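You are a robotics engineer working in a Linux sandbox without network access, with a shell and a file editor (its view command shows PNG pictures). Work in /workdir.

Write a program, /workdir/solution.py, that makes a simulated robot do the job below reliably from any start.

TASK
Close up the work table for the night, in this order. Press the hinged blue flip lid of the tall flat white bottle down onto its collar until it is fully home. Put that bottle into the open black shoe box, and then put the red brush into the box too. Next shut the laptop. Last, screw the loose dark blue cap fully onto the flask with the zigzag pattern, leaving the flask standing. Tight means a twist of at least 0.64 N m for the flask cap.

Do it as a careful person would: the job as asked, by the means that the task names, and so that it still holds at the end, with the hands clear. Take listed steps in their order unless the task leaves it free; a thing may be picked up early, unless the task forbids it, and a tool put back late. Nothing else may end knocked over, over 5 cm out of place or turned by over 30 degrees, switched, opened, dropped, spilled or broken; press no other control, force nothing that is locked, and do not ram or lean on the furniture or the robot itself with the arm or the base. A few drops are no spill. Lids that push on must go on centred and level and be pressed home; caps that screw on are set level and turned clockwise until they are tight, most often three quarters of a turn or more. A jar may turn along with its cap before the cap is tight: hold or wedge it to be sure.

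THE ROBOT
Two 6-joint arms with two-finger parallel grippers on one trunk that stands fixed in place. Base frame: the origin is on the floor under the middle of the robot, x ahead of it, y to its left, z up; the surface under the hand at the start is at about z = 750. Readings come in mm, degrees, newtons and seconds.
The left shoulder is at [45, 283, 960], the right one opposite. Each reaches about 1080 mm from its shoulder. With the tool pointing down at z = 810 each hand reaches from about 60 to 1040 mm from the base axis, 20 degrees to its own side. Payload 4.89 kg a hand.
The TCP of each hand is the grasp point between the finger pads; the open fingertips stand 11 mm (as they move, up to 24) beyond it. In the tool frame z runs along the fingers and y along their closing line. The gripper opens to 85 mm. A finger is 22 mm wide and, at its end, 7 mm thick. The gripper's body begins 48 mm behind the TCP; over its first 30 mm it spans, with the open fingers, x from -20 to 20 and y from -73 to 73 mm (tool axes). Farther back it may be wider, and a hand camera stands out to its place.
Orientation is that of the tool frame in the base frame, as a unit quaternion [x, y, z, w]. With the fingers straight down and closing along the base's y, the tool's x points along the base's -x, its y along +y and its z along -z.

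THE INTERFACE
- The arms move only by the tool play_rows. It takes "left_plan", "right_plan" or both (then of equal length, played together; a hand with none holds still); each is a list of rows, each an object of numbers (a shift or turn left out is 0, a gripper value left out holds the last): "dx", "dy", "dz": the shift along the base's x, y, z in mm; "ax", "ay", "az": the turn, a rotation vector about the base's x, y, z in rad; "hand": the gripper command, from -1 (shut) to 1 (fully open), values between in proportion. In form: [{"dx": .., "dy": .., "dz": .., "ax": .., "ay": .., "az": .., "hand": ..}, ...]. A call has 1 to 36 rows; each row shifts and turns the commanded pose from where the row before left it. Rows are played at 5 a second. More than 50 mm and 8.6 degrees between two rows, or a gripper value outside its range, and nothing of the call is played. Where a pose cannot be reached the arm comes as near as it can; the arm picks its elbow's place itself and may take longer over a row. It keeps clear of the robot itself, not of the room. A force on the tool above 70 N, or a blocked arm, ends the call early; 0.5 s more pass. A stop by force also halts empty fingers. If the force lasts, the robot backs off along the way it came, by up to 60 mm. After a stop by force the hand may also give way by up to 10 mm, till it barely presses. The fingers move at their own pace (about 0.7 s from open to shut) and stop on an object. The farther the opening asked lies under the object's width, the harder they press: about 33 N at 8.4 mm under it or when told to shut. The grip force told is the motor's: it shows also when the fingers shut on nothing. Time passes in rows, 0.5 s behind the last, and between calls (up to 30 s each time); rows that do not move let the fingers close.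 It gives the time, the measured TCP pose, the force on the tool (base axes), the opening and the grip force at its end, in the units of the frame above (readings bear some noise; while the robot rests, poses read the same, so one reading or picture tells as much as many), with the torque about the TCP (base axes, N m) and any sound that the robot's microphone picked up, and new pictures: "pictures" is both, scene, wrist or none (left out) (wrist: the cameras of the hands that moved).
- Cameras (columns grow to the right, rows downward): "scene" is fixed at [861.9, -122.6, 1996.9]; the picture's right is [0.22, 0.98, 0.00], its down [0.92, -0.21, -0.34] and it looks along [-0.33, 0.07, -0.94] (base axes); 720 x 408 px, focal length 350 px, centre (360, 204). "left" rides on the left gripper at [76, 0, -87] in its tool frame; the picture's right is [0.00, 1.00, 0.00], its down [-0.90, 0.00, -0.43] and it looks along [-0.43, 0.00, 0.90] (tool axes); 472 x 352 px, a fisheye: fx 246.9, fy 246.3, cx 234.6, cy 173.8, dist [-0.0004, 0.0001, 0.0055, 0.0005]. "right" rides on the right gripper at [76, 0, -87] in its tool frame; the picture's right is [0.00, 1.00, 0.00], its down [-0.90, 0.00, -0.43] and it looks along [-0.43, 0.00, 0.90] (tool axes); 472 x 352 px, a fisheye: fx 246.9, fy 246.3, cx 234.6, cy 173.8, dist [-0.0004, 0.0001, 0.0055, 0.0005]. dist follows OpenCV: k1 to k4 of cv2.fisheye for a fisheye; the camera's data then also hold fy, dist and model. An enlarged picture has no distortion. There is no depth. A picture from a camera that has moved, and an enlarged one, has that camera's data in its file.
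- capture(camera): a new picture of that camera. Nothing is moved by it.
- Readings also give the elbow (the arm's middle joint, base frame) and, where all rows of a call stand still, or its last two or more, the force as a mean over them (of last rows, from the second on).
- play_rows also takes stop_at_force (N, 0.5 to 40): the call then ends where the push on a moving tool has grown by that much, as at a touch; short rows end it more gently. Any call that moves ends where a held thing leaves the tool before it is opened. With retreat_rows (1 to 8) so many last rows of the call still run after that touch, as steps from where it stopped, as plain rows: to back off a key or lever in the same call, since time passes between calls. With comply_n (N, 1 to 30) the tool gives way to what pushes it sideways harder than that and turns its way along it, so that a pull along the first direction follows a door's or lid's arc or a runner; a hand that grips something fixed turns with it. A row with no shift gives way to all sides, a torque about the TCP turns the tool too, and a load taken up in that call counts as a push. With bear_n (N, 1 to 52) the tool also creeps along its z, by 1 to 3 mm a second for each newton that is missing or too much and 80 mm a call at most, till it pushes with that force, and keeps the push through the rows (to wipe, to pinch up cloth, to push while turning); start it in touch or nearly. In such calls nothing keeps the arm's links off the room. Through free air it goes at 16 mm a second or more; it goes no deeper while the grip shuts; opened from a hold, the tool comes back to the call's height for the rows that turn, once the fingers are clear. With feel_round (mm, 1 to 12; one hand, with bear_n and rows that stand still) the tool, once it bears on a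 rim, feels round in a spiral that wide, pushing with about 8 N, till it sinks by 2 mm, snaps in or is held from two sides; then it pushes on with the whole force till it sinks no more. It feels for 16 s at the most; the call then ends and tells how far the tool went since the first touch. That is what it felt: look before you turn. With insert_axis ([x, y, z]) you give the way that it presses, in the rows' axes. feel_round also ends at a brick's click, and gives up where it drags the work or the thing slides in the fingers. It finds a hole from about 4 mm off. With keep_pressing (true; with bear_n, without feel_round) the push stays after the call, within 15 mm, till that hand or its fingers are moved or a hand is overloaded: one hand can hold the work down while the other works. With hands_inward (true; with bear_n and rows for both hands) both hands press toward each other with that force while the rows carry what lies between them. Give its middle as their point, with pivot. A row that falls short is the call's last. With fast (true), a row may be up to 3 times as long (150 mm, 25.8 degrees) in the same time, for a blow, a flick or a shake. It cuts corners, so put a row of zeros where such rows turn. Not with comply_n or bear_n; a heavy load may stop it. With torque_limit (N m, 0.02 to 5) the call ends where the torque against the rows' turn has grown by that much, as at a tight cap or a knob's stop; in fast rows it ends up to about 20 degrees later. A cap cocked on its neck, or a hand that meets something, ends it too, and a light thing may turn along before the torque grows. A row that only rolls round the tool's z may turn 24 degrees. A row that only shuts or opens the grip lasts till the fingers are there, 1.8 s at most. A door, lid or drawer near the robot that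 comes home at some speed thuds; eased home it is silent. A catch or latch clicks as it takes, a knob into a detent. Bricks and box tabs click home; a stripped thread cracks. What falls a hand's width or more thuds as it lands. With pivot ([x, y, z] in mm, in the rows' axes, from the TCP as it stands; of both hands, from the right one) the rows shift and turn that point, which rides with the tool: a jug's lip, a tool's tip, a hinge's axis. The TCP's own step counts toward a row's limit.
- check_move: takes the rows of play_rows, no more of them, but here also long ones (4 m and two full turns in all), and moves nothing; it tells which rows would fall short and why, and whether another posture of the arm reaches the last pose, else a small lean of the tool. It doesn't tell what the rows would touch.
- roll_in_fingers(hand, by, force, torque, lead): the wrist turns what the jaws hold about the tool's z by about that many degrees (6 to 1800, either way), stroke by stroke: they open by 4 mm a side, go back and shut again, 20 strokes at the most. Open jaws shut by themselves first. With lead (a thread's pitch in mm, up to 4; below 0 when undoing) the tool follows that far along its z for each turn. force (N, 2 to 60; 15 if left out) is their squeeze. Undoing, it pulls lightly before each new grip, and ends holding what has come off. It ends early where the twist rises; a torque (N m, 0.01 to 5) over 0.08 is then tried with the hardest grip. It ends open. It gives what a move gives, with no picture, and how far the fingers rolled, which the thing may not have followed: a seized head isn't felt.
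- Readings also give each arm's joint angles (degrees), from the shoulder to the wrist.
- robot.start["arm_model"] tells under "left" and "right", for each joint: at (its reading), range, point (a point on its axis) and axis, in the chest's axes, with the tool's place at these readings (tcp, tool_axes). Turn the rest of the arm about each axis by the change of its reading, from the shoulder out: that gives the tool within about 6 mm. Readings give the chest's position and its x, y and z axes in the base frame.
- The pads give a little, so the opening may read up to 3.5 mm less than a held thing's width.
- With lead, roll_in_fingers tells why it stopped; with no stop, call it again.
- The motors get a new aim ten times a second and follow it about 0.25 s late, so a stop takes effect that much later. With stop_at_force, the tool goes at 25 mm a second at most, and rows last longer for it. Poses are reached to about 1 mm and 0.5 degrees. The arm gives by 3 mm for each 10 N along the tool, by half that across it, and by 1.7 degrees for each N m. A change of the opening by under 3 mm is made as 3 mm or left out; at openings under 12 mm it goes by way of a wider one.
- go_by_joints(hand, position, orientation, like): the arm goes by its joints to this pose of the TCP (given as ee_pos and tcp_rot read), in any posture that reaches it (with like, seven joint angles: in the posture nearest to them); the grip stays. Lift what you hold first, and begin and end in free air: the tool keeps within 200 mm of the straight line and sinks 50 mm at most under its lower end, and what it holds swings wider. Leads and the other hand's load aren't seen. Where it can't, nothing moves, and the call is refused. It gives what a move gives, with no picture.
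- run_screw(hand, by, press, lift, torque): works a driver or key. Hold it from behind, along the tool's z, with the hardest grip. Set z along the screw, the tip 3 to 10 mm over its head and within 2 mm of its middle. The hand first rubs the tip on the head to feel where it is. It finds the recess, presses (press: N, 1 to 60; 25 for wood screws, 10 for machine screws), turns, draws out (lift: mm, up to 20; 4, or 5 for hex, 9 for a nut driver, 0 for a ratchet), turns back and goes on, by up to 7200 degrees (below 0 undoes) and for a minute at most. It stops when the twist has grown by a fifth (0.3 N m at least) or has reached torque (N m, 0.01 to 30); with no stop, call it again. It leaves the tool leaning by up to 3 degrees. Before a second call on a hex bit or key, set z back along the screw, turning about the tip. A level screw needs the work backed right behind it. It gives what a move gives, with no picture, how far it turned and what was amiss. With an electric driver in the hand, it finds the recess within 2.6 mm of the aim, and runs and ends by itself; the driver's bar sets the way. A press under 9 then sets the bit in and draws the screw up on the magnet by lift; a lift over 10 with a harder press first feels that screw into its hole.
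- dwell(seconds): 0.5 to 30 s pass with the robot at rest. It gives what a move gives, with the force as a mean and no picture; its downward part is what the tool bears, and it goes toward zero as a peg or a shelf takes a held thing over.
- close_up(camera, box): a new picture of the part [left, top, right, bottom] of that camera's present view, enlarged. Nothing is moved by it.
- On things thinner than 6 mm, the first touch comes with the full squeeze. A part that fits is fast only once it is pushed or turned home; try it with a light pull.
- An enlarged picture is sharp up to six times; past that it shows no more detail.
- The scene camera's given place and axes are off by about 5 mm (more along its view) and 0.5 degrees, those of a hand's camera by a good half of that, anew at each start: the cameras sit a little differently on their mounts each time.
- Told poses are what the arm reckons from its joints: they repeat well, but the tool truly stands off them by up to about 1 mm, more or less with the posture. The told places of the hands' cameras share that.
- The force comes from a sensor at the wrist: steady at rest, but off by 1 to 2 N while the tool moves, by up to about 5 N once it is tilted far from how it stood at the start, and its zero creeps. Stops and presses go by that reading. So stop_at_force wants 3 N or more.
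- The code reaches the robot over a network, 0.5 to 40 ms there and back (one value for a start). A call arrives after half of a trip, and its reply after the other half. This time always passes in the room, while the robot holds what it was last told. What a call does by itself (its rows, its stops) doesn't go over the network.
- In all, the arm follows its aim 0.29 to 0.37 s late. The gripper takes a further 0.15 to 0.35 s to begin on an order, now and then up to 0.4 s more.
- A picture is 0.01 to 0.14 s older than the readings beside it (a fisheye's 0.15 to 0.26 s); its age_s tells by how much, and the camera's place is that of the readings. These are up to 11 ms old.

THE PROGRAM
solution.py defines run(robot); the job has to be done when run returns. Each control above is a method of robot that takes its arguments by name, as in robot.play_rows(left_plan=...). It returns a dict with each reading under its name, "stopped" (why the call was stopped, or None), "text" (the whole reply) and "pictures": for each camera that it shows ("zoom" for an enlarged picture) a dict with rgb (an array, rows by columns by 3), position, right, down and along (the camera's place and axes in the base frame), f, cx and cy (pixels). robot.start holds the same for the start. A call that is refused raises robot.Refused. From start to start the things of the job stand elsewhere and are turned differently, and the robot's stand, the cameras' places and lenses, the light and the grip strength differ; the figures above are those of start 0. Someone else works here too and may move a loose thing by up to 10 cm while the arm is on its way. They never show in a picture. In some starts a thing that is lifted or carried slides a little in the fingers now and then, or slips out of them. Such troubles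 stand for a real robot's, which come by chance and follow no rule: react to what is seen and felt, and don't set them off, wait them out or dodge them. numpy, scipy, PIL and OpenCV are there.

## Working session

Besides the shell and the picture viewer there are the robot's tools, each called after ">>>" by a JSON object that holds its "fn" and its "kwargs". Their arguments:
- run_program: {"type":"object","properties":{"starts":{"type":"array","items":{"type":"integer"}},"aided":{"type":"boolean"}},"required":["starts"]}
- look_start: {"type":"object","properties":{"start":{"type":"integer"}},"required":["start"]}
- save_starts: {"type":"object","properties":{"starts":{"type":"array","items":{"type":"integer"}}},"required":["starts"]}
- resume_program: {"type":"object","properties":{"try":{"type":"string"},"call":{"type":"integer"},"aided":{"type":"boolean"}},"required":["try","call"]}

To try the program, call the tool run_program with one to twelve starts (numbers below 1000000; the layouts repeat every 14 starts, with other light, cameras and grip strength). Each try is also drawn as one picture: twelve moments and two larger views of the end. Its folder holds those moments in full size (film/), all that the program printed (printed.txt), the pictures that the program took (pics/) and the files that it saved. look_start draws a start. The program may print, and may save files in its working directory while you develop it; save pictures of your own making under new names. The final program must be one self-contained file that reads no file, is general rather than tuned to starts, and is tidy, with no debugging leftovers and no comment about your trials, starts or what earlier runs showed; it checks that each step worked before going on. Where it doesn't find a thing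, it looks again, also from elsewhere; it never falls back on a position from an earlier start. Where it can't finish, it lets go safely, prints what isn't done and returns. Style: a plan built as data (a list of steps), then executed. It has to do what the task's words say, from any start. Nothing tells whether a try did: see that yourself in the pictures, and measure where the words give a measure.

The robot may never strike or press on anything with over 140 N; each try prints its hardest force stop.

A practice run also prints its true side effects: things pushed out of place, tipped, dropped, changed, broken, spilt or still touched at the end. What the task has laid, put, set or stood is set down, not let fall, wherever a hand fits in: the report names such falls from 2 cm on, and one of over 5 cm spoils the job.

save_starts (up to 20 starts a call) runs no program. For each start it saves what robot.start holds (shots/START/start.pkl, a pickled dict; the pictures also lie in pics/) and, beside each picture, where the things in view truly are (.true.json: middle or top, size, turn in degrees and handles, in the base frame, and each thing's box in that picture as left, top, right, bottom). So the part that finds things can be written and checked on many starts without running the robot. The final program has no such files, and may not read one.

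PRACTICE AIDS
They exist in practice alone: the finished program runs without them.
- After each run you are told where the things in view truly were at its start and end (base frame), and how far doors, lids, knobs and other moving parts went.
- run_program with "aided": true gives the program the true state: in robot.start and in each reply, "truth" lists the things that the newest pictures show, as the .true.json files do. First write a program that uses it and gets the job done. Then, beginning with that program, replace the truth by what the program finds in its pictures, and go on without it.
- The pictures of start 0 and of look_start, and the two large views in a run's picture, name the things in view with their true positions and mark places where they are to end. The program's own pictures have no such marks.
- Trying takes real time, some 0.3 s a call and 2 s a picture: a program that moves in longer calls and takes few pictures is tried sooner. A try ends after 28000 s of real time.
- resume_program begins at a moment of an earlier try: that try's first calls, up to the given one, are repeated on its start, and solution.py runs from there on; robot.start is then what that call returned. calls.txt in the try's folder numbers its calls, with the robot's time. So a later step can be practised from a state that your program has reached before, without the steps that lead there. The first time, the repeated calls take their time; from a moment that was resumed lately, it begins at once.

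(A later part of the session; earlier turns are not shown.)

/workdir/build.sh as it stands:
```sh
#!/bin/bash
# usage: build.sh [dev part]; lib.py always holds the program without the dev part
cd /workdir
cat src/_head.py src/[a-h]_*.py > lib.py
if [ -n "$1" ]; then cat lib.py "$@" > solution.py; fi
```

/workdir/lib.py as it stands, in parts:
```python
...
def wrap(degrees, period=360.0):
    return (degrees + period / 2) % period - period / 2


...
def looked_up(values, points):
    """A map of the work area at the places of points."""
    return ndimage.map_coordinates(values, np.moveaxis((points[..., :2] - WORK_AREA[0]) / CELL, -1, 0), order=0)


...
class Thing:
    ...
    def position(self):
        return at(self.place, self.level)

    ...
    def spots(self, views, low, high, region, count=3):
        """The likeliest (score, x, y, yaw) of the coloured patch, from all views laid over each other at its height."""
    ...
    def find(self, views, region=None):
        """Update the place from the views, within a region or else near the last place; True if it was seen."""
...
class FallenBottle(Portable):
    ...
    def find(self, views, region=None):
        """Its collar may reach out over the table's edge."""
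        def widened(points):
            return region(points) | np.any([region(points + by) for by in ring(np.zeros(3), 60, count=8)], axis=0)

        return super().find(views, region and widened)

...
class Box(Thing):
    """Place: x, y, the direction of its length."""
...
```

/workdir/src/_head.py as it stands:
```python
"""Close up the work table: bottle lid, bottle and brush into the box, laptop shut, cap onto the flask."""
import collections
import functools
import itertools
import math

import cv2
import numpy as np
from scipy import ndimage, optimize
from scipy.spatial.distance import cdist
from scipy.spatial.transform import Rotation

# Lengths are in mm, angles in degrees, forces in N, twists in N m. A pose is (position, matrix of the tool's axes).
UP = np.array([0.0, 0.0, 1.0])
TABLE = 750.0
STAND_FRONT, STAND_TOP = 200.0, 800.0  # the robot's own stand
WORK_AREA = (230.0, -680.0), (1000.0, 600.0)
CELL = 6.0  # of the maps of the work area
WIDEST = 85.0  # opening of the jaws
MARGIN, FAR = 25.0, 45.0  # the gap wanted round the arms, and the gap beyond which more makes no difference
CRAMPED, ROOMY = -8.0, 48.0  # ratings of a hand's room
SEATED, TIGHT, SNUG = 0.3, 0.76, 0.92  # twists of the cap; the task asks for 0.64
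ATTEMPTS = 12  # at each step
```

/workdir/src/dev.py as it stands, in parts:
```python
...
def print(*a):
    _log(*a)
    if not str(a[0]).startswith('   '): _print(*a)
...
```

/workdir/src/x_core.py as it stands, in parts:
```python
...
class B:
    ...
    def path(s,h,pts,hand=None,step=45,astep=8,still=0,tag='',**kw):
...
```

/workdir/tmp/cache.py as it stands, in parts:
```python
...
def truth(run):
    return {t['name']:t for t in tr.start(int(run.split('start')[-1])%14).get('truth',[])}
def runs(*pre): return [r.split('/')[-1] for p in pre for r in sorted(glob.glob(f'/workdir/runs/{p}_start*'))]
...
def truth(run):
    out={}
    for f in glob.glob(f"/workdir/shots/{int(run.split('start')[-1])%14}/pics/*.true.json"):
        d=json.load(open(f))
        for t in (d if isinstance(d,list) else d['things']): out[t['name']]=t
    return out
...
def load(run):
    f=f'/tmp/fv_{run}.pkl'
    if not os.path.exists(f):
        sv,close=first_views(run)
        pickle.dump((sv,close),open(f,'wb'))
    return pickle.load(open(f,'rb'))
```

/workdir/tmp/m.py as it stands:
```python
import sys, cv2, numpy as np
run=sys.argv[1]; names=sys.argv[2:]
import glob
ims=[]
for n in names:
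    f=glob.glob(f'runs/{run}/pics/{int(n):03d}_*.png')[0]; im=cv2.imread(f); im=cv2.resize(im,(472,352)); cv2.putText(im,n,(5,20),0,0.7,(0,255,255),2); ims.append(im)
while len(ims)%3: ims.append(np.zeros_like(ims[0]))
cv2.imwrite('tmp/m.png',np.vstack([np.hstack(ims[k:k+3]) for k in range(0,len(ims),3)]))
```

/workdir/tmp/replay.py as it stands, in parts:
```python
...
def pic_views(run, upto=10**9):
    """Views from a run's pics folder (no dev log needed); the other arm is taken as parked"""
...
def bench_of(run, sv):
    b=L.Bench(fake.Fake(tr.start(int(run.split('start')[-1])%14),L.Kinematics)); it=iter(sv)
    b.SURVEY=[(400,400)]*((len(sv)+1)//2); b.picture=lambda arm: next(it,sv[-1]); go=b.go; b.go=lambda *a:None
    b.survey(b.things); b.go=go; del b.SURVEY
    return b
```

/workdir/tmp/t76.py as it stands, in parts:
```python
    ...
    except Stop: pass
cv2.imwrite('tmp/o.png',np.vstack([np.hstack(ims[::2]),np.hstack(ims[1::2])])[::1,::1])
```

```bash
cd /workdir; cat src/d_things.py
```

```text
# --------------------------------------------------------------------------- the things of the job

def block(origin, axes, *spans):
    """Corners of a block that spans (from, to) along each of three directions."""
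    return origin + np.array(list(itertools.product(*spans)), float) @ np.array(axes)


def row_of_posts(start, end, radius):
    """Posts from one top point to another."""
    count = int(apart(start, end) / radius) + 2
    return np.column_stack([np.linspace(start, end, count), np.full(count, radius)])


class Thing:
    """A thing with a model; `place` holds x, y and whatever else the model needs."""

    name = ""
    colours = {}  # the model's colours with their weights; it is spotted by a level patch of the first
    level, patch, round_patch = TABLE, (0, 0), False
    extent, steps, tries = 0, (), 2  # radius of the model; first steps of a fit, and how many guesses it follows up
    enough = 0.4
    distance, standoff = 0, 85  # from where it is best looked at, and from where the hand feels its way to it

    def __init__(self):
        self.place, self.lost = None, False
        self.missed_at = None  # where a view from close by last failed to show it

    @property
    def position(self):
        return at(self.place, self.level)

    def guesses(self, x, y, yaw):
        """Places to start a fit from, given where the coloured patch lies."""
        return [(x, y)]

    def pieces(self, place, eye):
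        """The coloured convex pieces that show the thing from a viewpoint."""
        raise NotImplementedError

    def middle(self, place):
        return at(place, self.level)

    def vantages(self, bearing):
        """Per side from which it may be looked at: (yaw, lean, further distance) of the camera, in order of preference."""
        slants = (0, 0), (0, 80), (-12, 80), (20, 0), (20, 80), (35, 80)
        return [[(bearing + turned, *slant) for slant in slants] for turned in range(-120, 121, 30)]

    def posts(self):
        """The thing as an obstacle."""
        raise NotImplementedError

    def template(self, yaw, cell):
        """Weights that favour the colour inside the patch and not round it."""
        length, width = self.patch
        rim = 0.15 * width + 8
        reach = math.ceil((math.hypot(length, width) / 2 + rim) / cell)
        offsets = grid((-reach, -reach), (reach + 1, reach + 1), 1, 0) * cell
        along, across = np.abs(offsets @ heading(yaw)), np.abs(offsets @ heading(yaw + 90))
        beyond = np.hypot(along, across) - length / 2 if self.round_patch else np.maximum(along - length / 2, across - width / 2)
        inside, outside = beyond < -1, (beyond > 3) & (beyond < rim)
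        return (inside / inside.sum() - 0.8 * outside / outside.sum()).astype(np.float32)

    def spots(self, views, low, high, region, count=3):
        """The likeliest (score, x, y, yaw) of the coloured patch, from all views laid over each other at its height."""
        cell = min(8.0, self.patch[1] / 10)
        margin = self.patch[0]
        points = grid(np.subtract(low, margin), np.add(high, margin), cell, self.level)
        total, weight = np.zeros(points.shape[:2], np.float32), np.full(points.shape[:2], 0.05, np.float32)
        for view in views:
            trust = view.sample(view.seen, points) * view.steepness(points) ** 4
            total += trust * view.sample(view.share(next(iter(self.colours))), points)
            weight += trust
        yaws = [0] if self.round_patch else range(0, 180, 6)
        scores = np.array([cv2.filter2D(total / weight, -1, self.template(yaw, cell)) for yaw in yaws])
        inside = region(points) if region else ((points[..., :2] >= low) & (points[..., :2] <= high)).all(axis=2)
        best = np.where(inside, scores.max(axis=0), 0)
        found = []
        while len(found) < count and best.max() > 0.2:
            index = np.unravel_index(best.argmax(), best.shape)
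            found.append((best.max(), *points[index][:2], yaws[scores[(slice(None), *index)].argmax()]))
            best[np.linalg.norm(points - points[index], axis=2) < self.patch[1]] = 0
        return found

    def fit(self, views, guesses):
        """The best place near some guesses, with how well it matches (up to 1)."""
        middle = np.mean([self.middle(guess) for guess in guesses], axis=0)
        facing = [view for view in views if view.sample(view.seen, ring(middle, self.extent / 3)).mean() > 0.3]
        nearest = sorted(facing or views, key=lambda view: apart(view.origin, middle) + 0.3 * view.origin[2])
        windows = [Window(view, middle, self.extent) for view in nearest[:8]]

        def score(place):
            """Colours that the table has too can only count against a place."""
            votes, visible, _ = sum(self.match(window, place) for window in windows).T
            return (votes - visible * [colour in (pale, not_black) for colour in self.colours]) @ list(self.colours.values())

        def quality(totals):
            telling = [(votes, visible, whole) for (votes, visible, whole), colour in zip(totals, self.colours) if colour is not inky]
            return min((votes / max(visible, 0.6 * whole) for votes, visible, whole in telling if whole > 0.08 * totals[0][2]), default=0.0)

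        starts = sorted(guesses, key=score)[-self.tries:]
        place = max((climb(score, start, self.steps) for start in starts), key=score)
        matches = sorted((self.match(window, place) for window in windows), key=quality)
        return place, quality(sum(matches[(len(matches) - 1) // 2:]))  # other things may hide it in some of the views

    def match(self, window, place):
        return window.match(self.pieces(place, window.view.origin), list(self.colours))

    def find(self, views, region=None):
        """Update the place from the views, within a region or else near the last place; True if it was seen."""
        low, high = WORK_AREA if region else (self.place[:2] - 170, self.place[:2] + 170)
        fits = [(score, *self.fit(views, self.guesses(*spot))) for score, *spot in self.spots(views, low, high, region)]
        _, place, self.quality = max(fits, key=lambda fit: fit[0] * fit[2], default=(0, None, 0.0))
        if self.quality >= self.enough:
            self.move_to(place)
        return self.quality >= self.enough

    def move_to(self, place):
        self.place = np.array(place, float)

    def shown_by(self, view):
        """Whether the view would show most of the thing, past the robot's own parts."""
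        _, visible, whole = self.match(Window(view, self.middle(self.place), self.extent), self.place)[0]
        return visible > 0.6 * whole

    def still_there(self, view, tolerance=11.0):
        place, self.quality = self.fit([view], [self.place])
        moved, sight = at(place[:2] - self.place[:2], 0), self.position - view.origin
        doubt = 1 - np.clip(1.5 * view.steepness(self.position), 0.25, 1)  # a flat view tells little of the distance
        moved -= doubt * unit(at(sight, 0)) * (moved @ unit(at(sight, 0)))
        return self.quality >= 0.5 * self.enough and np.linalg.norm(moved) < tolerance


class Portable(Thing):
    """A thing that a hand carries. Its frame stands on the table, turned with it."""

    opening, widths = WIDEST, (0, 0)  # of the jaws before the grip, and least and most in it
    floor, backs_out = TABLE, False  # whether it is lifted along the fingers rather than straight up
    patience, off_middle = 8, 40  # the rating given up to save a second carry; its usual place in the box
    top_spots, press = (), 0  # where (along, aside, height) and how hard fingertips may press to slide it over the table
    slide, least_lift = 20, 12  # how far it can slide down in the fingers and still be held; how far it is lifted at first

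    @property
    def release(self):
        """The opening of the jaws that lets it go."""
        return min(self.widths[1] + 12, WIDEST)

    def frame(self, place=None):
        place = self.place if place is None else place
        return at(place, self.floor), turn(UP, place[2] if len(place) > 2 else 0)

    def put_at(self, place):
        self.place = np.array([*place, *self.place[len(place):]])

    def grasps(self):
        """Poses of the hand in the thing's frame, each with a bonus."""
        raise NotImplementedError

    def balls(self):
        """The thing's bulk in its frame."""
        raise NotImplementedError

    def posts(self):
        balls = placed(self.balls(), self.frame())
        return balls + np.outer(balls[:, 3], [0, 0, 1, 0])


class Bottle(Portable):
    """Place: x, y, the direction in which the lid shuts, the lid's angle."""

    name, colours = "bottle", {blue: 1}
    level, patch, round_patch = TABLE + 205, (40, 40), True
    extent, steps, tries, distance = 65, (4, 4, 15, 20), 4, 200
    opening, widths, standoff, slide = WIDEST, (30, 52), 115, 90
    patience, off_middle = 35, 106
    SHUT, WIDE_OPEN = 40, 150  # pictures do not tell smaller angles from a shut lid
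    BODY = [(0, y, z, 23) for y in (-18, 0, 18) for z in (15, 55, 95, 135)] + [(0, 0, 165, 25), (0, 0, 198, 21)]

    def guesses(self, x, y, yaw):
        """The blue patch is the collar, or else the open lid behind it."""
        return [(x, y, 0, 0)] + [(*(np.array([x, y, 0]) + ahead * heading(facing))[:2], facing, lid)
                                 for facing in range(0, 360, 20) for ahead, lid in ((0, 50), (0, 110), (30, 110), (0, 145), (38, 145))]

    def on_lid(self, place, angle, out, above):
        """A point of the lid at an angle: `out` from the hinge along it and `above` its inner face."""
        forward, lifted = heading(place[2]), turn(heading(place[2] - 90), angle)
        return at(place, self.level + 2) - 19.6 * forward + lifted @ (out * forward + above * UP)

    def pieces(self, place, eye):
        collar = np.vstack([ring(at(place, z), 19.6) for z in (self.level - 12.5, self.level)])
        angle = np.clip(place[3], 0, self.WIDE_OPEN)
        along = unit(self.on_lid(place, angle, 1, 0) - self.on_lid(place, angle, 0, 0))
        lid = np.vstack([ring(self.on_lid(place, angle, 19.6, above), 19.6, along, heading(place[2] + 90)) for above in (-1.5, 8)])
        return [(collar, blue), (lid, blue)]

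    def move_to(self, place):
        shut = place[3] < self.SHUT and self.place is not None  # a shut lid does not show which way the bottle faces
        super().move_to([*place[:2], self.place[2], 0] if shut else [*place[:3], min(place[3], self.WIDE_OPEN)])

    def grasps(self):
        """Across the flat faces: best slantwise on the body, where a slide does no harm, else from above."""
        found = [(-30, (180 * UP, pointing(yaw))) for yaw in (90, -90)]
        for yaw, lean in itertools.product((90, -90), (45, 58, -45, -58)):
            found.append((-0.15 * abs(lean) + 7 - 3 * (lean > 0), (136 * UP - math.copysign(6, lean) * heading(yaw), pointing(yaw, lean))))
        return found

    def balls(self):
        lid = self.on_lid(np.zeros(3), max(self.place[3], 0), 20, -10) - TABLE * UP
        return np.array([*self.BODY, (*lid, 24)])

    def berths(self, box):
        """Places in the box: across either end."""
        return [(*(box.position + along * heading(box.place[2]))[:2], box.place[2] + way) for along in (-112, -100, 100, 112) for way in (0, 180)]


class FallenBottle(Portable):
    """The bottle on one of its flat faces; it is set down upright. Place: x and y of its middle, the direction of its lid."""

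    name, colours = "fallen bottle", {blue: 5, milky: 1}
    level, patch, round_patch = TABLE + 30, (36, 36), True
    extent, steps, distance = 215, (4, 4, 3), 280
    enough = 0.2
    widths, slide, least_lift = (70, 83), 40, 115
    top_spots, press = [(-15, 0, 46), (-50, 0, 46), (20, 0, 46)], 13

    def __init__(self, upright):
        super().__init__()
        self.upright = upright

    def guesses(self, x, y, yaw):
        return [(*(np.array([x, y, 0]) - 101 * heading(way))[:2], way) for way in range(0, 360, 10)]

    def lying(self, place):
        return at(place, TABLE + 23) - 100 * heading(place[2]), turn(UP, place[2]) @ turn([0, 1, 0], 90)

    def frame(self, place=None):
        return self.lying(self.place) if place is None else super().frame(place)

    def put_at(self, place):
        self.place, self.upright.place = None, np.array([*place, 0])

    def find(self, views, region=None):
        """Its collar may reach out over the table's edge."""
        def widened(points):
            return region(points) | np.any([region(points + by) for by in ring(np.zeros(3), 60, count=8)], axis=0)

        return super().find(views, region and widened)

    def shown_by(self, view):
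        """No view from the grip's distance does: the bottle fills it and passes for the table's white."""
        return False

    def pieces(self, place, eye):
        body = np.vstack([ring(np.array([0, y, z]), 22) for y in (-17, 17) for z in (2, 138)] + [ring(191 * UP, 17.5)])
        collar = np.vstack([ring(z * UP, 17.5) for z in (194, 212)])
        origin, axes = self.lying(place)
        pieces = [(origin + body[body[:, 0] < 3] @ axes.T, milky), (origin + collar @ axes.T, blue)]
        return pieces if (eye - origin) @ axes[:, 2] > 192 else pieces[::-1]

    def grasps(self):
        """Across the whole width by the middle of its weight, slantwise so that the hand can also hold it upright."""
        return [(-0.1 * lean, (np.array([1.5, 0, 98]), rot)) for lean in (55, 68, 80) for rot in (pointing(0, lean), pointing(180, -lean))]

    def balls(self):
        return np.array(Bottle.BODY, float)


class Box(Thing):
    """Place: x, y, the direction of its length."""

    name, colours = "box", {brown: 1}
    level, patch = TABLE + 116, (305, 185)
    extent, steps, distance = 230, (6, 6, 3), 380
    enough = 0.25  # a bottle that lies in it hides much of its floor
    home = None  # its place before a fall of the bottle, until it is back there

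    def guesses(self, x, y, yaw):
        return [(x, y, yaw)]

    def pieces(self, place, eye):
        axes = heading(place[2]), heading(place[2] + 90), UP
        return [(block(at(place, self.level), axes, (-152, 152), (-92, 92), (0,)), brown)]

    def posts(self):
        axes = heading(self.place[2]), heading(self.place[2] + 90), UP
        corners = block(self.position, axes, (-157, 157), (-97, 97), (0,))[[0, 1, 3, 2, 0]]
        return np.vstack([row_of_posts(a, b, 5) for a, b in zip(corners, corners[1:])])

    def beyond(self, points, place=None):
        """How far points lie outside the box's walls, seen from above."""
        place = self.place if place is None else place
        offsets = np.abs((points[..., :2] - place[:2]) @ turn(UP, place[2])[:2, :2])
        return (offsets - np.array(self.patch) / 2).max(axis=-1)

    def contains(self, thing):
        return self.beyond(placed(thing.balls(), thing.frame())).max() < 0


class Brush(Portable):
    """Place: x and y of the middle of its length, the direction of its head, and 1 if it lies on its back, else 0."""

    name, colours = "brush", {red: 1, dark: 0.7}
    level, patch = TABLE + 38, (80, 36)
    extent, steps, tries, distance = 120, (4, 4, 4, 0), 3, 340
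    enough = 0.25  # its bristles are less red than its back
    opening, widths, standoff, backs_out = 54, (22, 44), 100, True
    top_spots, press = [*itertools.product((32, 55, 80), (0, -9, 9), (39,)), (10, 0, 35)], 5

    def guesses(self, x, y, yaw):
        return [(*(np.array([x, y, 0]) - 54 * heading(way))[:2], way, over) for way in (yaw, yaw + 180) for over in (0, 1)]

    def pieces(self, place, eye):
        origin, axes = at(place, TABLE + 38 * place[3]), (heading(place[2]), heading(place[2] + 90), -UP if place[3] else UP)
        handle = np.vstack([block(origin, axes, (-4,), (-9, 9), (22, 32)), block(origin, axes, (-55,), (-8, 8), (10, 20))])
        return [(handle, dark), (block(origin, axes, (-3, 22), (-10, 10), (26, 34)), red),
                (block(origin, axes, (20, 95), (-17.5, 17.5), (27, 37)), red)]

    def grasps(self):
        found = []
        for along, lean, yaw in itertools.product((45, 65, 84), (0, 13, 22, 31), (0, 180)):
            bonus = -0.1 * lean - 0.08 * (along - 45)
            found.append((bonus, (np.array([along, 0, 36.0]), turn([0, 1, 0], lean) @ pointing(yaw))))
        return found

    def balls(self):
        head = [(x, 0, 21, 19) for x in (35, 56, 77)]
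        return np.array(head + [(x, 0, 30 + 0.22 * x, 11) for x in range(-86, 20, 20)], float)

    def berths(self, box):
        """Places in the box: along its length."""
        return [(*(box.position + along * heading(box.place[2]))[:2], box.place[2] + way)
                for along in (-47, -39, -30, -15, 15, 30, 39, 47) for way in (0, 180)]


class Laptop(Thing):
    """Place: x and y of the middle of its hinge, the direction in which the lid shuts, the lid's angle."""

    name, colours = "laptop", {dark: 1, pale: 0.3}
    level, patch = TABLE + 16, (312, 217)
    extent, steps, tries, distance = 300, (8, 8, 3, 8), 6, 450
    OPEN = 112

    def guesses(self, x, y, yaw):
        ways = [way for way in (yaw - 90, yaw + 90) if self.place is None or abs(wrap(way - self.place[2])) < 90]
        return [(*(np.array([x, y, 0]) - 108 * heading(way))[:2], way, lid) for way in ways for lid in (110, 55, 0)]

    def middle(self, place):
        return at(place, self.level + 40) + 60 * heading(place[2])

    def vantages(self, bearing):
        """From behind, where an open lid shows its dark back; the lit screen looks too much like the table."""
        return [[(self.place[2] + turned, *slant) for slant in ((32, 60), (24, 60), (40, 0))] for turned in range(-45, 46, 15)]

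    def lid_axes(self, place, angle):
        """Directions along the lid, along the hinge and out of the lid's back."""
        lifted = turn(heading(place[2] - 90), angle)
        return lifted @ heading(place[2]), heading(place[2] + 90), lifted @ UP

    def pieces(self, place, eye):
        hinge, lid = at(place, self.level), self.lid_axes(place, max(place[3], 0))
        screen = [(block(hinge, lid, (25, 205), (-147, 147), (0,)), pale)] if (eye - hinge) @ lid[2] < -40 else []
        return [(block(hinge, self.lid_axes(place, 0), (-4, 213), (-155, 155), (-12, -2)), dark),
                (block(hinge, lid, (0, 215), (-155, 155), (0, 4)), dark)] + screen

    def posts(self):
        rows = []
        for angle, out in itertools.product((0, self.place[3]), range(10, 215, 28)):
            along, across, _ = self.lid_axes(self.place, max(angle, 0))
            rows.append(row_of_posts(*(self.position + 10 * UP + out * along + side * across for side in (-148, 148)), 14))
        return np.vstack(rows)


class Flask(Thing):
    """Place: x, y."""

    name, colours = "flask", {black: 1, not_black: 0.3}
    level, patch, round_patch = TABLE + 200, (58, 58), True
    extent, steps, distance, standoff = 90, (4, 4), 260, 130
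    enough = 0.5
    opening, widths = WIDEST, (68, 78)
    MOUTH = 30.9

    def pieces(self, place, eye):
        body = np.vstack([ring(at(place, self.level - 90), 35), ring(at(place, self.level), 41)])
        return [(body, not_black), (ring(at(place, self.level), 29.5), black)]

    def posts(self):
        return np.array([[*self.position, 38]])

    def mouth(self, view):
        """The middle of the mouth, from the inner edge of its bright rim in one enlarged view; None if unclear."""
        centre, radii = self.position, np.arange(20, 41, 0.1)
        spokes = ring(np.zeros(3), 1, count=90)
        for _ in range(2):
            grey = view.sample(view.grey, centre + spokes[:, None] * radii[:, None])
            rise = ndimage.gaussian_filter1d(np.log(grey + 0.25), 3, axis=1, order=1)
            peaks = (rise == ndimage.maximum_filter1d(rise, 15, axis=1)) & (rise > 0.5 * rise.max(axis=1, keepdims=True))
            edge = centre + spokes * radii[peaks.argmax(axis=1), None]
            circle = optimize.least_squares(lambda c, edge=edge: np.hypot(*(edge[:, :2] - c[:2]).T) - c[2],
                                            [*centre[:2], self.MOUTH], loss="cauchy", f_scale=0.3)
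            centre = at(circle.x, self.level)
        if (np.abs(circle.fun) < 0.5).mean() < 0.6 or abs(circle.x[2] - self.MOUTH) > 2.5:
            return None
        return view.origin + (centre - view.origin) * self.MOUTH / circle.x[2]


class Cap(Portable):
    """Place: x, y."""

    name, colours = "cap", {navy: 1, inky: 0.5}
    level, patch, round_patch = TABLE + 23, (66, 66), True
    extent, steps, distance = 60, (4, 4), 260
    opening, widths = WIDEST, (60, 70)
    turned = 0.0  # degrees by which it has been screwed on

    def pieces(self, place, eye):
        bottom, top = (ring(at(place, z), 32.5) for z in (self.floor + 1, self.level - 1))
        return [(np.vstack([bottom, top]), inky), (top, navy)]

    def rest_on(self, place, floor):
        self.place, self.floor, self.level, self.turned = np.array(place[:2]), floor, floor + 23, 0.0

    def grasps(self):
        return [(0, (21.5 * UP, pointing(yaw))) for yaw in range(0, 360, 30)]

    def balls(self):
        return np.column_stack([ring(11.5 * UP, 22, count=8), np.full(8, 12)])
```

```bash
cd /workdir; cat tmp/cache.py; cat tmp/replay.py; grep -h "find .*box 10v" runs/0[45]*/dev.txt | awk '{print}' | head -5; ls runs/060_start141/pics | head -40
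```

```text
"""dev: per run, the survey views and the first close views of the brush, with the true places"""
import sys; sys.path.insert(0,'/workdir/tmp')
from replay import *
import pickle, os
def truth(run):
    return {t['name']:t for t in tr.start(int(run.split('start')[-1])%14).get('truth',[])}
def runs(*pre): return [r.split('/')[-1] for p in pre for r in sorted(glob.glob(f'/workdir/runs/{p}_start*'))]
def first_views(run):
    vs=pic_views(run,260); sv=[]
    for v in vs:
        if abs(v.pose[0][2]-1160)>3: break
        sv.append(v)
    br=np.array(truth(run)['red sole brush']['centre']); br[2]=788
    aimed=lambda v: v.n>135 and 320<np.linalg.norm(v.origin-br)<440 and L.unit(br-v.origin)@v.pose[1]@L.unit([-0.25,0,1])>0.998
    close=[v for v in vs if aimed(v)]
    close=[v for v in close if v.n<=close[0].n+9][:3]
    return sv,close
def truth(run):
    out={}
    for f in glob.glob(f"/workdir/shots/{int(run.split('start')[-1])%14}/pics/*.true.json"):
        d=json.load(open(f))
        for t in (d if isinstance(d,list) else d['things']): out[t['name']]=t
    return out
def pump_of(run):
    t=truth(run)
    if 'foam cleaner pump' in t: return np.array(t['foam cleaner pump']['handles'][0])
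    return np.array([t['laptop lid']['centre'][0]-78,t['laptop lid']['centre'][1]-189,919])
def load(run):
    f=f'/tmp/fv_{run}.pkl'
    if not os.path.exists(f):
        sv,close=first_views(run)
        pickle.dump((sv,close),open(f,'wb'))
    return pickle.load(open(f,'rb'))
"""dev: a Bench rebuilt from a run's pictures"""
import sys; sys.path.insert(0,'/workdir')
import lib as L, logv, numpy as np, cv2, tr, fake, data
np.set_printoptions(precision=1,suppress=True,linewidth=200)
def bench(run, upto=33):
    vs=logv.views(run,L); i=int(run.split('start')[-1])
    b=L.Bench(fake.Fake(tr.start(i%14),L.Kinematics))
    sv=[v for v in vs if v.n<=upto]; it=iter(sv)
    class A:
        pass
    b.SURVEY=[(400,400)]*((len(sv)+1)//2); b.picture=lambda arm: next(it,sv[-1]); go=b.go; b.go=lambda *a:None
    b.survey(b.things); b.go=go; del b.SURVEY
    return b,vs
def draw(b,centre,half=200,scale=2,extra=()):
    im=np.full((2*half*scale,2*half*scale,3),255,np.uint8)
    px=lambda p:(int((p[1]-centre[1]+half)*scale),int((p[0]-centre[0]+half)*scale))
    known,cl=b.obstacles()
    for p in cl[np.argsort(cl[:,2])]:
        c=cv2.applyColorMap(np.uint8([[np.clip((p[2]-750)*1.3,0,255)]]),cv2.COLORMAP_JET)[0,0].tolist(); cv2.circle(im,px(p),int(p[3]*scale),c,-1)
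    for p in known: cv2.circle(im,px(p),int(p[3]*scale),(90,90,90),1)
    for p in extra: cv2.circle(im,px(p),int(p[3]*scale),(255,0,255),1)
    return im
import glob, json
def pic_views(run, upto=10**9):
    """Views from a run's pics folder (no dev log needed); the other arm is taken as parked"""
    rig=L.Rig(fake.Fake(tr.start(int(run.split('start')[-1])%14),L.Kinematics)); out=[]
    for f in sorted(glob.glob(f'/workdir/runs/{run}/pics/*.json'),key=lambda f:int(f.split('/')[-1].split('_')[0])):
        n,cam=f.split('/')[-1][:-5].split('_')[:2]; n=int(n)
        if n==0 or n>upto or cam not in('left','right'): continue
        p=json.load(open(f)); p['rgb']=cv2.imread(f[:-4]+'png')[...,::-1]; arm=rig.arms[cam=='right']
        rot=np.array([p[k] for k in('right','down','along')]).T@np.array([[0,1,0],[-.9025,0,-.4308],[-.4308,0,.9025]])
        rot=L.Rotation.from_matrix(rot).as_matrix(); pose=np.array(p['position'])-rot@arm.camera,rot
        v=L.View(p,np.vstack([arm.balls(pose,85),arm.other.parked])); v.n,v.pose,v.kind=n,pose,cam; out.append(v)
    return out
def bench_of(run, sv):
    b=L.Bench(fake.Fake(tr.start(int(run.split('start')[-1])%14),L.Kinematics)); it=iter(sv)
    b.SURVEY=[(400,400)]*((len(sv)+1)//2); b.picture=lambda arm: next(it,sv[-1]); go=b.go; b.go=lambda *a:None
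    b.survey(b.things); b.go=go; del b.SURVEY
    return b
    [find 32] box 10v True q0.79 [454. 372. 186.] err [-2.5 -3.  -0.7]
    [find 32] box 10v True q0.79 [454. 372. 187.] err [-2.2 -3.1 -0.4]
    [find 32] box 10v True q0.97 [426. 384. 141.] err [-1.8 -1.8  0.2]
    [find 32] box 10v True q0.98 [496. 349. 124.] err [-0.7 -1.3  0.2]
    [find 32] box 10v True q0.96 [540. 322. 130.] err [ 2.5 -5.5 -0.2]
071_left.json
071_left.png
075_left.json
075_left.png
078_left.json
078_left.png
082_left.json
082_left.png
085_left.json
085_left.png
089_left.json
089_left.png
094_right.json
094_right.png
097_right.json
097_right.png
101_right.json
101_right.png
104_right.json
104_right.png
108_right.json
108_right.png
113_left.json
113_left.png
117_left.json
117_left.png
120_left.json
120_left.png
125_right.json
125_right.png
130_right.json
130_right.png
139_left.json
139_left.png
143_left.json
143_left.png
146_left.json
146_left.png
149_left.json
149_left.png
```

```bash
cd /workdir; cat src/c_view.py
```

```text
# --------------------------------------------------------------------------- pictures

def ramp(value, low, high):
    return np.clip((value - low) / (high - low), 0, 1)


def ring(centre, radius, first=(1, 0, 0), second=(0, 1, 0), count=24):
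    """Points of a circle in the plane of two directions."""
    angle = np.linspace(0, 2 * math.pi, count, endpoint=False)[:, None]
    return centre + radius * (np.cos(angle) * first + np.sin(angle) * second)


def grid(low, high, cell, z):
    """Points of a level grid, by rows of x and columns of y."""
    x, y = np.meshgrid(np.arange(low[0], high[0], cell), np.arange(low[1], high[1], cell), indexing="ij")
    return np.dstack([x, y, np.full_like(x, z)]).astype(float)


def depth_within(cells):
    """How far each cell of the work area lies inside a region of it."""
    return ndimage.distance_transform_edt(np.pad(cells, 1))[1:-1, 1:-1] * CELL


def looked_up(values, points):
    """A map of the work area at the places of points."""
    return ndimage.map_coordinates(values, np.moveaxis((points[..., :2] - WORK_AREA[0]) / CELL, -1, 0), order=0)


class View:
    """One picture with its camera. Colours are scaled so that the table is white."""

    def __init__(self, picture, robot_balls):
        self.origin = np.array(picture["position"])
        self.axes = np.array([unit(picture[name]) for name in ("right", "down", "along")])
        self.focal = np.array([picture["f"], picture.get("fy", picture["f"])])
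        self.centre = np.array([picture["cx"], picture["cy"]]) - 0.5
        self.fisheye = picture["dist"] if picture.get("model") == "fisheye" else None
        rgb = cv2.GaussianBlur(picture["rgb"].astype(np.float32), (0, 0), 0.7)
        self.seen = self.unhidden(rgb.shape[:2], robot_balls)
        self.rgb = rgb / self.white(rgb)
        self.grey = self.rgb.mean(axis=2)
        self.glare = (rgb.min(axis=2) > 215) & (rgb.max(axis=2) > 248)
        self.rgb[self.glare] = self.grey[self.glare, None]
        self.shares = {}

    def project(self, points):
        local = (points - self.origin) @ self.axes.T
        aside = np.maximum(np.hypot(local[..., 0], local[..., 1]), 1e-6)
        angle = np.minimum(np.arctan2(aside, local[..., 2]), 1.5)
        if self.fisheye is None:
            radius = np.tan(angle)
        else:
            radius = angle * np.polyval([*self.fisheye[::-1], 1.0], angle * angle)
        return local[..., :2] * (radius / aside)[..., None] * self.focal + self.centre

    def sample(self, image, points):
        """An image of this view at the places of points in the room; zero outside."""
        pixels = self.project(points).astype(np.float32)
        values = cv2.remap(image, pixels.reshape(-1, pixels.shape[-2], 2), None, cv2.INTER_LINEAR)
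        return values.reshape(pixels.shape[:-1] + image.shape[2:])

    def steepness(self, points):
        """The sine of the angle at which the view looks down on points."""
        rays = self.origin - points
        return np.maximum(rays[..., 2], 0) / np.linalg.norm(rays, axis=-1)

    def unhidden(self, size, balls):
        """Where the picture shows neither the robot nor the rim of the lens."""
        seen = np.ones(size, np.uint8)
        if self.fisheye is not None:
            rows, columns = np.indices(size)
            seen[np.hypot(columns - self.centre[0], rows - self.centre[1]) > 1.04 * self.focal[0]] = 0
        for *middle, radius in balls:
            toward, distance = unit(middle - self.origin), np.linalg.norm(middle - self.origin)
            if distance > 1.5 * radius and toward @ self.axes[2] > 0.3:
                first = unit(cross(toward, self.axes[1]))
                outline = self.project(ring(middle, 1.1 * radius + 1, first, cross(toward, first), 12))
                cv2.fillConvexPoly(seen, cv2.convexHull(outline.round().astype(np.int32)), 0)
        return seen.astype(np.float32)

    def white(self, rgb):
        """The usual colour of the bright, plain parts of the picture."""
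        colours = rgb[self.seen > 0][::7]
        plain = colours[np.ptp(colours, axis=1) < 0.22 * colours.max(axis=1)]
        plain = plain if len(plain) > 200 else colours
        level = plain.mean(axis=1)
        low, high = np.percentile(level, [65, 90])
        return np.maximum(np.median(plain[(level >= low) & (level <= high)], axis=0), 20)

    def share(self, colour):
        """How much each pixel looks like a colour, from 0 to 1."""
        if colour not in self.shares:
            self.shares[colour] = colour(self).astype(np.float32)
        return self.shares[colour]


def blue(view):
    r, g, b = np.moveaxis(view.rgb, 2, 0)
    return np.maximum(ramp(b - r, 0.13, 0.27), ramp((b - r) / (b + 0.1), 0.3, 0.5)) * ramp(g - r, -0.01, 0.03)


def navy(view):
    r, g, b = np.moveaxis(view.rgb, 2, 0)
    return ramp((b - np.maximum(r, g)) / (b + 0.1), 0.07, 0.15) * ramp(np.abs(g - r), 0.09, 0.05) * ramp(view.grey, 0.85, 0.65)


def red(view):
    r, g, b = np.moveaxis(view.rgb, 2, 0)
    return ramp((r - g) / (r + 0.1), 0.15, 0.35) * ramp(g - b, 0.06, 0.02)


def pink(view):
    r, g, b = np.moveaxis(view.rgb, 2, 0)
    return ramp((r - g) / (r + 0.1), 0.07, 0.15) * ramp(np.abs(g - b), 0.09, 0.05)


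def brown(view):
    r, g, b = np.moveaxis(view.rgb, 2, 0)
    return ramp((r - b) / (r + 0.08), 0.14, 0.24) * ramp((g - b) / (g + 0.08), 0.06, 0.12)


def dark(view):
    return ramp(view.grey, 0.62, 0.38) * ramp(np.ptp(view.rgb, axis=2), 0.14, 0.08)


def black(view):
    return ramp(view.grey, 0.42, 0.2) * ramp(np.ptp(view.rgb, axis=2), 0.12, 0.06)


def inky(view):
    return np.maximum(navy(view), ramp(view.grey, 0.62, 0.38))


def not_black(view):
    return ramp(view.grey, 0.16, 0.3)


def pale(view):
    return ramp(view.grey, 0.3, 0.55) * ramp(np.ptp(view.rgb, axis=2) / (view.grey + 0.1), 0.35, 0.2)


def milky(view):
    """The bottle's white and its print, both a shade bluer than the table."""
    _, g, b = np.moveaxis(view.rgb, 2, 0)
    return np.maximum(ramp((b - g) / (view.grey + 0.1), 0.01, 0.03) * not_black(view), view.glare)


def gleaming(view):
    """White plastic that faces the light, brighter than the table."""
    return ramp(view.grey, 0.9, 1.1) * (0.5 + 0.5 * view.share(milky))


def bare(view):
    """Wide, even stretches of the table's own colour; glare counts for little."""
    level = np.log(view.grey + 0.1)
    detail = np.abs(cv2.GaussianBlur(level, (0, 0), 1.0) - cv2.GaussianBlur(level, (0, 0), 2.5))
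    r, g, b = np.moveaxis(cv2.GaussianBlur(view.rgb, (0, 0), 1.5) / (view.grey[..., None] + 0.1), 2, 0)
    plain = (detail < 0.016) & (b - g < 0.018) & (np.maximum(r, g) - b < 0.07) & (view.grey > 0.5) & (view.seen > 0)
    plain = cv2.morphologyEx(plain.astype(np.uint8), cv2.MORPH_OPEN, cv2.getStructuringElement(cv2.MORPH_ELLIPSE, (11, 11)))
    _, labels, sizes, _ = cv2.connectedComponentsWithStats(plain)
    wide = plain * (sizes[:, cv2.CC_STAT_AREA] > 500)[labels]
    return cv2.dilate(wide, np.ones((3, 3), np.uint8)) * np.where(view.glare, 0.3, 1.0)


def edges(view, points):
    """The edges that a view shows on a level grid, as complex numbers whose angle is twice their direction."""
    slope = np.gradient(view.sample(np.log(view.grey + 0.1), points))
    slope = slope[0] + 1j * slope[1]
    return slope ** 2 / (np.abs(slope) ** 2 + 0.04 ** 2)


def heights(views):
    """Two height maps of the work area: up to where no two views see bare table through it, and where they also agree in colour."""
    outline = np.full(grid(*WORK_AREA, CELL, TABLE).shape[:2], TABLE)
    tops = outline.copy()
    for z in np.arange(TABLE + 15, TABLE + 190, 12):
        points = grid(*WORK_AREA, CELL, z)
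        filled = (sum(view.sample(view.share(bare), points) for view in views) < 1.5) & (outline > z - 46)
        outline[filled] = z
        points = points[filled]
        if len(points):
            colours = np.array([view.sample(view.rgb, points) for view in views])
            trust = np.array([view.sample(view.seen, points) * view.steepness(points) ** 2 for view in views])
            alike = np.abs(colours[:, None] - colours).max(axis=3) < 0.16
            filled[filled] = (alike * trust).sum(axis=1).max(axis=0) > 0.75 * trust.sum(axis=0)
            tops[ndimage.binary_opening(filled, np.ones((2, 2)))] = z
    return outline, tops


class Window:
    """The part of a view round a point, straightened, for comparing with a model's outline."""

    def __init__(self, view, centre, radius, size=180):
        self.view, self.size = view, size
        along = unit(centre - view.origin)
        right = unit(cross(view.axes[1], along))
        self.axes = np.array([right, cross(along, right), along])
        self.scale = np.linalg.norm(centre - view.origin) * (size - 1) / (2 * radius)
        span = np.linspace(-radius, radius, size)
        self.points = centre + span[None, :, None] * self.axes[0] + span[:, None, None] * self.axes[1]
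        self.seen = view.sample(view.seen, self.points)
        self.votes = {}

    def match(self, pieces, colours):
        """Per colour of some convex pieces (points, colour; later ones in front): votes, visible and whole area."""
        labels = np.zeros((self.size, self.size), np.uint8)
        for points, colour in pieces:
            local = (points - self.view.origin) @ self.axes.T
            pixels = local[:, :2] / np.maximum(local[:, 2:], 10) * self.scale + (self.size - 1) / 2
            cv2.fillConvexPoly(labels, cv2.convexHull((16 * pixels).round().astype(np.int32)), colours.index(colour) + 1, 8, 4)
        totals = []
        for label, colour in enumerate(colours, 1):
            if colour not in self.votes:
                vote = self.view.sample(2 * self.view.share(colour) - 1, self.points) * self.seen
                self.votes[colour] = cv2.merge([vote, self.seen, np.ones_like(vote)])
            mask = cv2.compare(labels, label, cv2.CMP_EQ)
            totals.append(np.array(cv2.mean(self.votes[colour], mask)[:3]) * cv2.countNonZero(mask))
        return np.array(totals)


def climb(score, start, steps):
    """Parameters near `start` with the highest score."""
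    best = np.array(start, float)
    for scale in (1.0, 0.4):
        simplex = np.vstack([np.zeros(len(steps)), np.eye(len(steps)) * scale]) - scale / 3
        found = optimize.minimize(lambda u, origin=best: -score(origin + u * steps), simplex[0], method="Nelder-Mead",
                                  options={"initial_simplex": simplex, "xatol": 0.03, "fatol": math.inf, "maxfev": 160})
        best = best + found.x * steps
    return best
```

```bash
cd /workdir; cat > tmp/boxchk.py <<'EOF'
import sys; sys.path.insert(0,'/workdir/tmp')
from cache import *
for run in runs(*sys.argv[1:]):
    sv,_=load(run); t=truth(run); name=[k for k in t if 'box' in k][0]; tb=t[name]
    c=np.array(tb.get('centre') or tb.get('top')); b=L.Box()
    ok=b.find(sv, lambda p: (p[...,0]>150)&(p[...,0]<1000)&(abs(p[...,1])<700))
    print(run,len(sv),ok,round(b.quality,2),b.place, b.place[:2]-c[:2], round(L.wrap(b.place[2]-tb.get('turn',tb.get('yaw',0)),180),1))
EOF
python3 tmp/boxchk.py 046 052 056 057; head -20 runs/060_start141/calls.txt | cut -c1-150
```

```text
046_start100 10 True 0.98 [507.  306.1  33.5] [-2.   0.1] -0.5
046_start101 10 True 0.97 [437.3 179.   75. ] [4.3 2. ] -1.0
046_start102 10 True 0.95 [428.3 289.3 102.5] [-0.7  0.3] -0.5
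046_start103 10 True 0.98 [395.5 332.5   8.4] [-1.5  0.5] 0.4
046_start104 10 True 0.99 [597.5 355.5  88.9] [1.5 0.5] -1.1
046_start105 10 True 0.99 [396.8 338.3 136.1] [-1.2  0.3] 0.1
046_start106 10 True 0.99 [536.8 326.4 129.6] [-1.2 -1.6] -0.4
046_start107 10 True 0.99 [526.9 396.  167.2] [-2.1  1. ] 0.2
046_start108 10 True 0.99 [428.9 386.9 141.1] [0.9 0.9] 0.1
046_start109 10 True 0.99 [494.4 352.9 124.2] [-2.6  2.9] 0.2
046_start110 10 True 0.98 [503.7 382.9 146.2] [-1.3  1.9] 0.2
046_start111 10 True 0.98 [471.8 421.2 159.4] [-0.2 -1.8] 0.4
052_start112 10 True 0.99 [457.3 374.3   6.5] [ 1.3 -0.7] -0.5
052_start113 10 True 0.99 [436.9 432.1  15.1] [ 1.9 -1.9] 0.1
052_start114 10 True 0.98 [512.  309.4  33.5] [3.  3.4] -0.5
052_start115 10 True 0.96 [433.5 177.7  75.6] [0.5 0.7] -0.4
052_start116 10 True 0.96 [428.9 290.4 102.5] [-0.1  1.4] -0.5
052_start117 10 True 0.98 [399.2 334.8   8.1] [2.2 2.8] 0.1
052_start118 10 True 1.0 [598.7 355.1  89.5] [2.7 0.1] -0.5
052_start119 10 True 0.97 [402.7 335.4 135.9] [ 4.7 -2.6] -0.1
052_start120 10 True 0.99 [539.8 329.5 130. ] [1.8 1.5] -0.0
052_start121 10 True 0.98 [525.9 390.7 167.1] [-3.1 -4.3] 0.1
052_start122 10 True 0.98 [429.6 389.5 141.3] [1.6 3.5] 0.3
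052_start123 10 True 0.99 [493.9 351.  123.7] [-3.1  1. ] -0.3
056_start124 10 True 0.99 [505.2 382.  146.3] [0.2 1. ] 0.3
056_start125 10 True 0.98 [471.  422.7 159.2] [-1.  -0.3] 0.2
056_start126 10 True 0.99 [453.6 371.5   6.6] [-2.4 -3.5] -0.4
056_start127 10 True 0.99 [441.9 436.4  15.6] [6.9 2.4] 0.6
056_start128 10 True 0.98 [506.4 305.7  33.9] [-2.6 -0.3] -0.1
056_start129 10 True 0.98 [432.3 178.4  75.8] [-0.7  1.4] -0.2
056_start130 10 True 0.96 [432.3 290.3 102.3] [3.3 1.3] -0.7
056_start131 10 True 0.98 [395.3 335.1   8.4] [-1.7  3.1] 0.4
056_start132 10 True 0.99 [595.9 355.4  89.6] [-0.1  0.4] -0.4
056_start133 10 True 0.98 [395.5 340.9 136.2] [-2.5  2.9] 0.2
056_start134 10 True 0.99 [537.5 330.8 129.6] [-0.5  2.8] -0.4
056_start135 10 True 0.99 [529.8 394.9 167.1] [ 0.8 -0.1] 0.1
057_start136 10 True 0.98 [429.  384.4 141. ] [ 1.  -1.6] -0.0
057_start137 10 True 0.97 [498.2 351.2 123.9] [1.2 1.2] -0.1
057_start138 10 True 0.98 [502.6 383.6 146.2] [-2.4  2.6] 0.2
057_start139 10 True 0.97 [471.3 424.4 158.9] [-0.7  1.4] -0.1
057_start140 10 True 0.99 [455.5 375.3   6.7] [-0.5  0.3] -0.3
057_start141 10 True 0.99 [426.9 436.6  15.3] [-8.1  2.6] 0.3
057_start142 10 True 0.99 [504.8 306.2  33.5] [-4.2  0.2] -0.5
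057_start143 10 True 0.98 [428.6 180.1  75.6] [-4.4  3.1] -0.4
057_start144 10 True 0.99 [426.5 288.9 103.1] [-2.5 -0.1] 0.1
057_start145 10 True 0.98 [396.6 331.8   8.4] [-0.4 -0.2] 0.4
057_start146 10 True 0.99 [595.3 353.   89.8] [-0.7 -2. ] -0.2
057_start147 10 True 0.95 [399.5 338.1 136.3] [1.5 0.1] 0.3
1 3.4 s play_rows
2 6.5 s play_rows
3 7.5 s dwell
4 7.6 s capture
5 10.3 s play_rows
6 11.3 s dwell
7 11.4 s capture
8 13.9 s play_rows
9 14.9 s dwell
10 14.9 s capture
11 16.9 s play_rows
12 17.9 s dwell
13 17.9 s capture
14 20.5 s play_rows
15 21.5 s dwell
16 21.5 s capture
17 26.3 s play_rows
18 29.2 s play_rows
19 30.2 s dwell
20 30.2 s capture
```

```bash
cd /workdir; cat > tmp/b2.py <<'EOF'
import sys; sys.path.insert(0,'/workdir/tmp')
from cache import *
vs=pic_views('060_start141',110); print([v.n for v in vs])
b=L.Box()
reg=lambda p: (p[...,0]>150)&(p[...,0]<1000)&(abs(p[...,1])<700)
print(b.spots(vs,*L.WORK_AREA,reg)); print(L.WORK_AREA)
print(b.find(vs,reg),b.quality,b.place)
bb=bench_of('060_start141',vs); print(bb.box.place, bb.box.quality)
b=L.Box()
bb.box.place=None
print(b.spots(vs,*L.WORK_AREA,bb.on_table_or_box))
im=cv2.applyColorMap(np.uint8(np.clip(bb.inland*2,0,255)),cv2.COLORMAP_JET); cv2.imwrite('tmp/o.png',cv2.resize(im,None,fx=3,fy=3))
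EOF
./build.sh; python3 tmp/b2.py; python3 tmp/m.py 060_start141 71 75 78 82 85 89
```

```text
[71, 75, 78, 82, 85, 89, 94, 97, 101, 104, 108]
[(np.float32(0.899579), np.float64(429.0), np.float64(439.0), 18), (np.float32(0.2380742), np.float64(245.0), np.float64(391.0), 12), (np.float32(0.2344517), np.float64(605.0), np.float64(503.0), 24)]
((230.0, -680.0), (1000.0, 600.0))
True 0.977156234973707 [426.8 436.5  15.5]
[466.8 507.9 106.2] 0.7316939758702052
[(np.float32(0.36390632), np.float64(501.0), np.float64(383.0), 102)]
```

```bash
cd /workdir; cat > tmp/b3.py <<'EOF'
import sys; sys.path.insert(0,'/workdir/tmp')
from cache import *
for run in runs(*sys.argv[1:]):
    sv,_=load(run); b=bench_of(run,sv)
    print(run,len(sv),{t.name:(int(L.looked_up(b.inland,t.position[None])[0]),round(t.quality,2)) for t in b.things}, flush=True)
EOF
(python3 tmp/b3.py 046 052 > /tmp/a1.txt &  python3 tmp/b3.py 056 057 > /tmp/a2.txt; wait); sed 's/np.float64//g' /tmp/a1.txt /tmp/a2.txt
```

```text
Shell command timed out.
Tool interaction exceeded 880.0 seconds.
```

View /workdir/tmp/o.png

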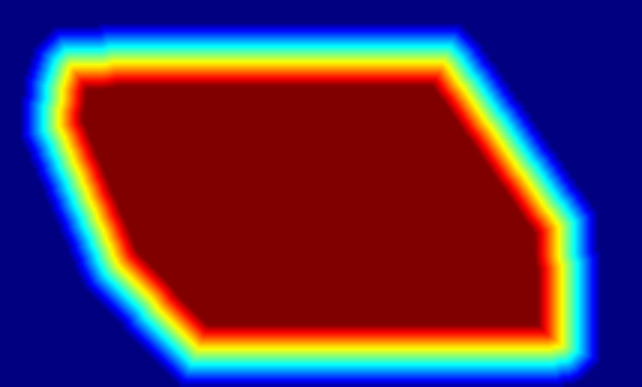

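```bash

```

```text
(no output)
```

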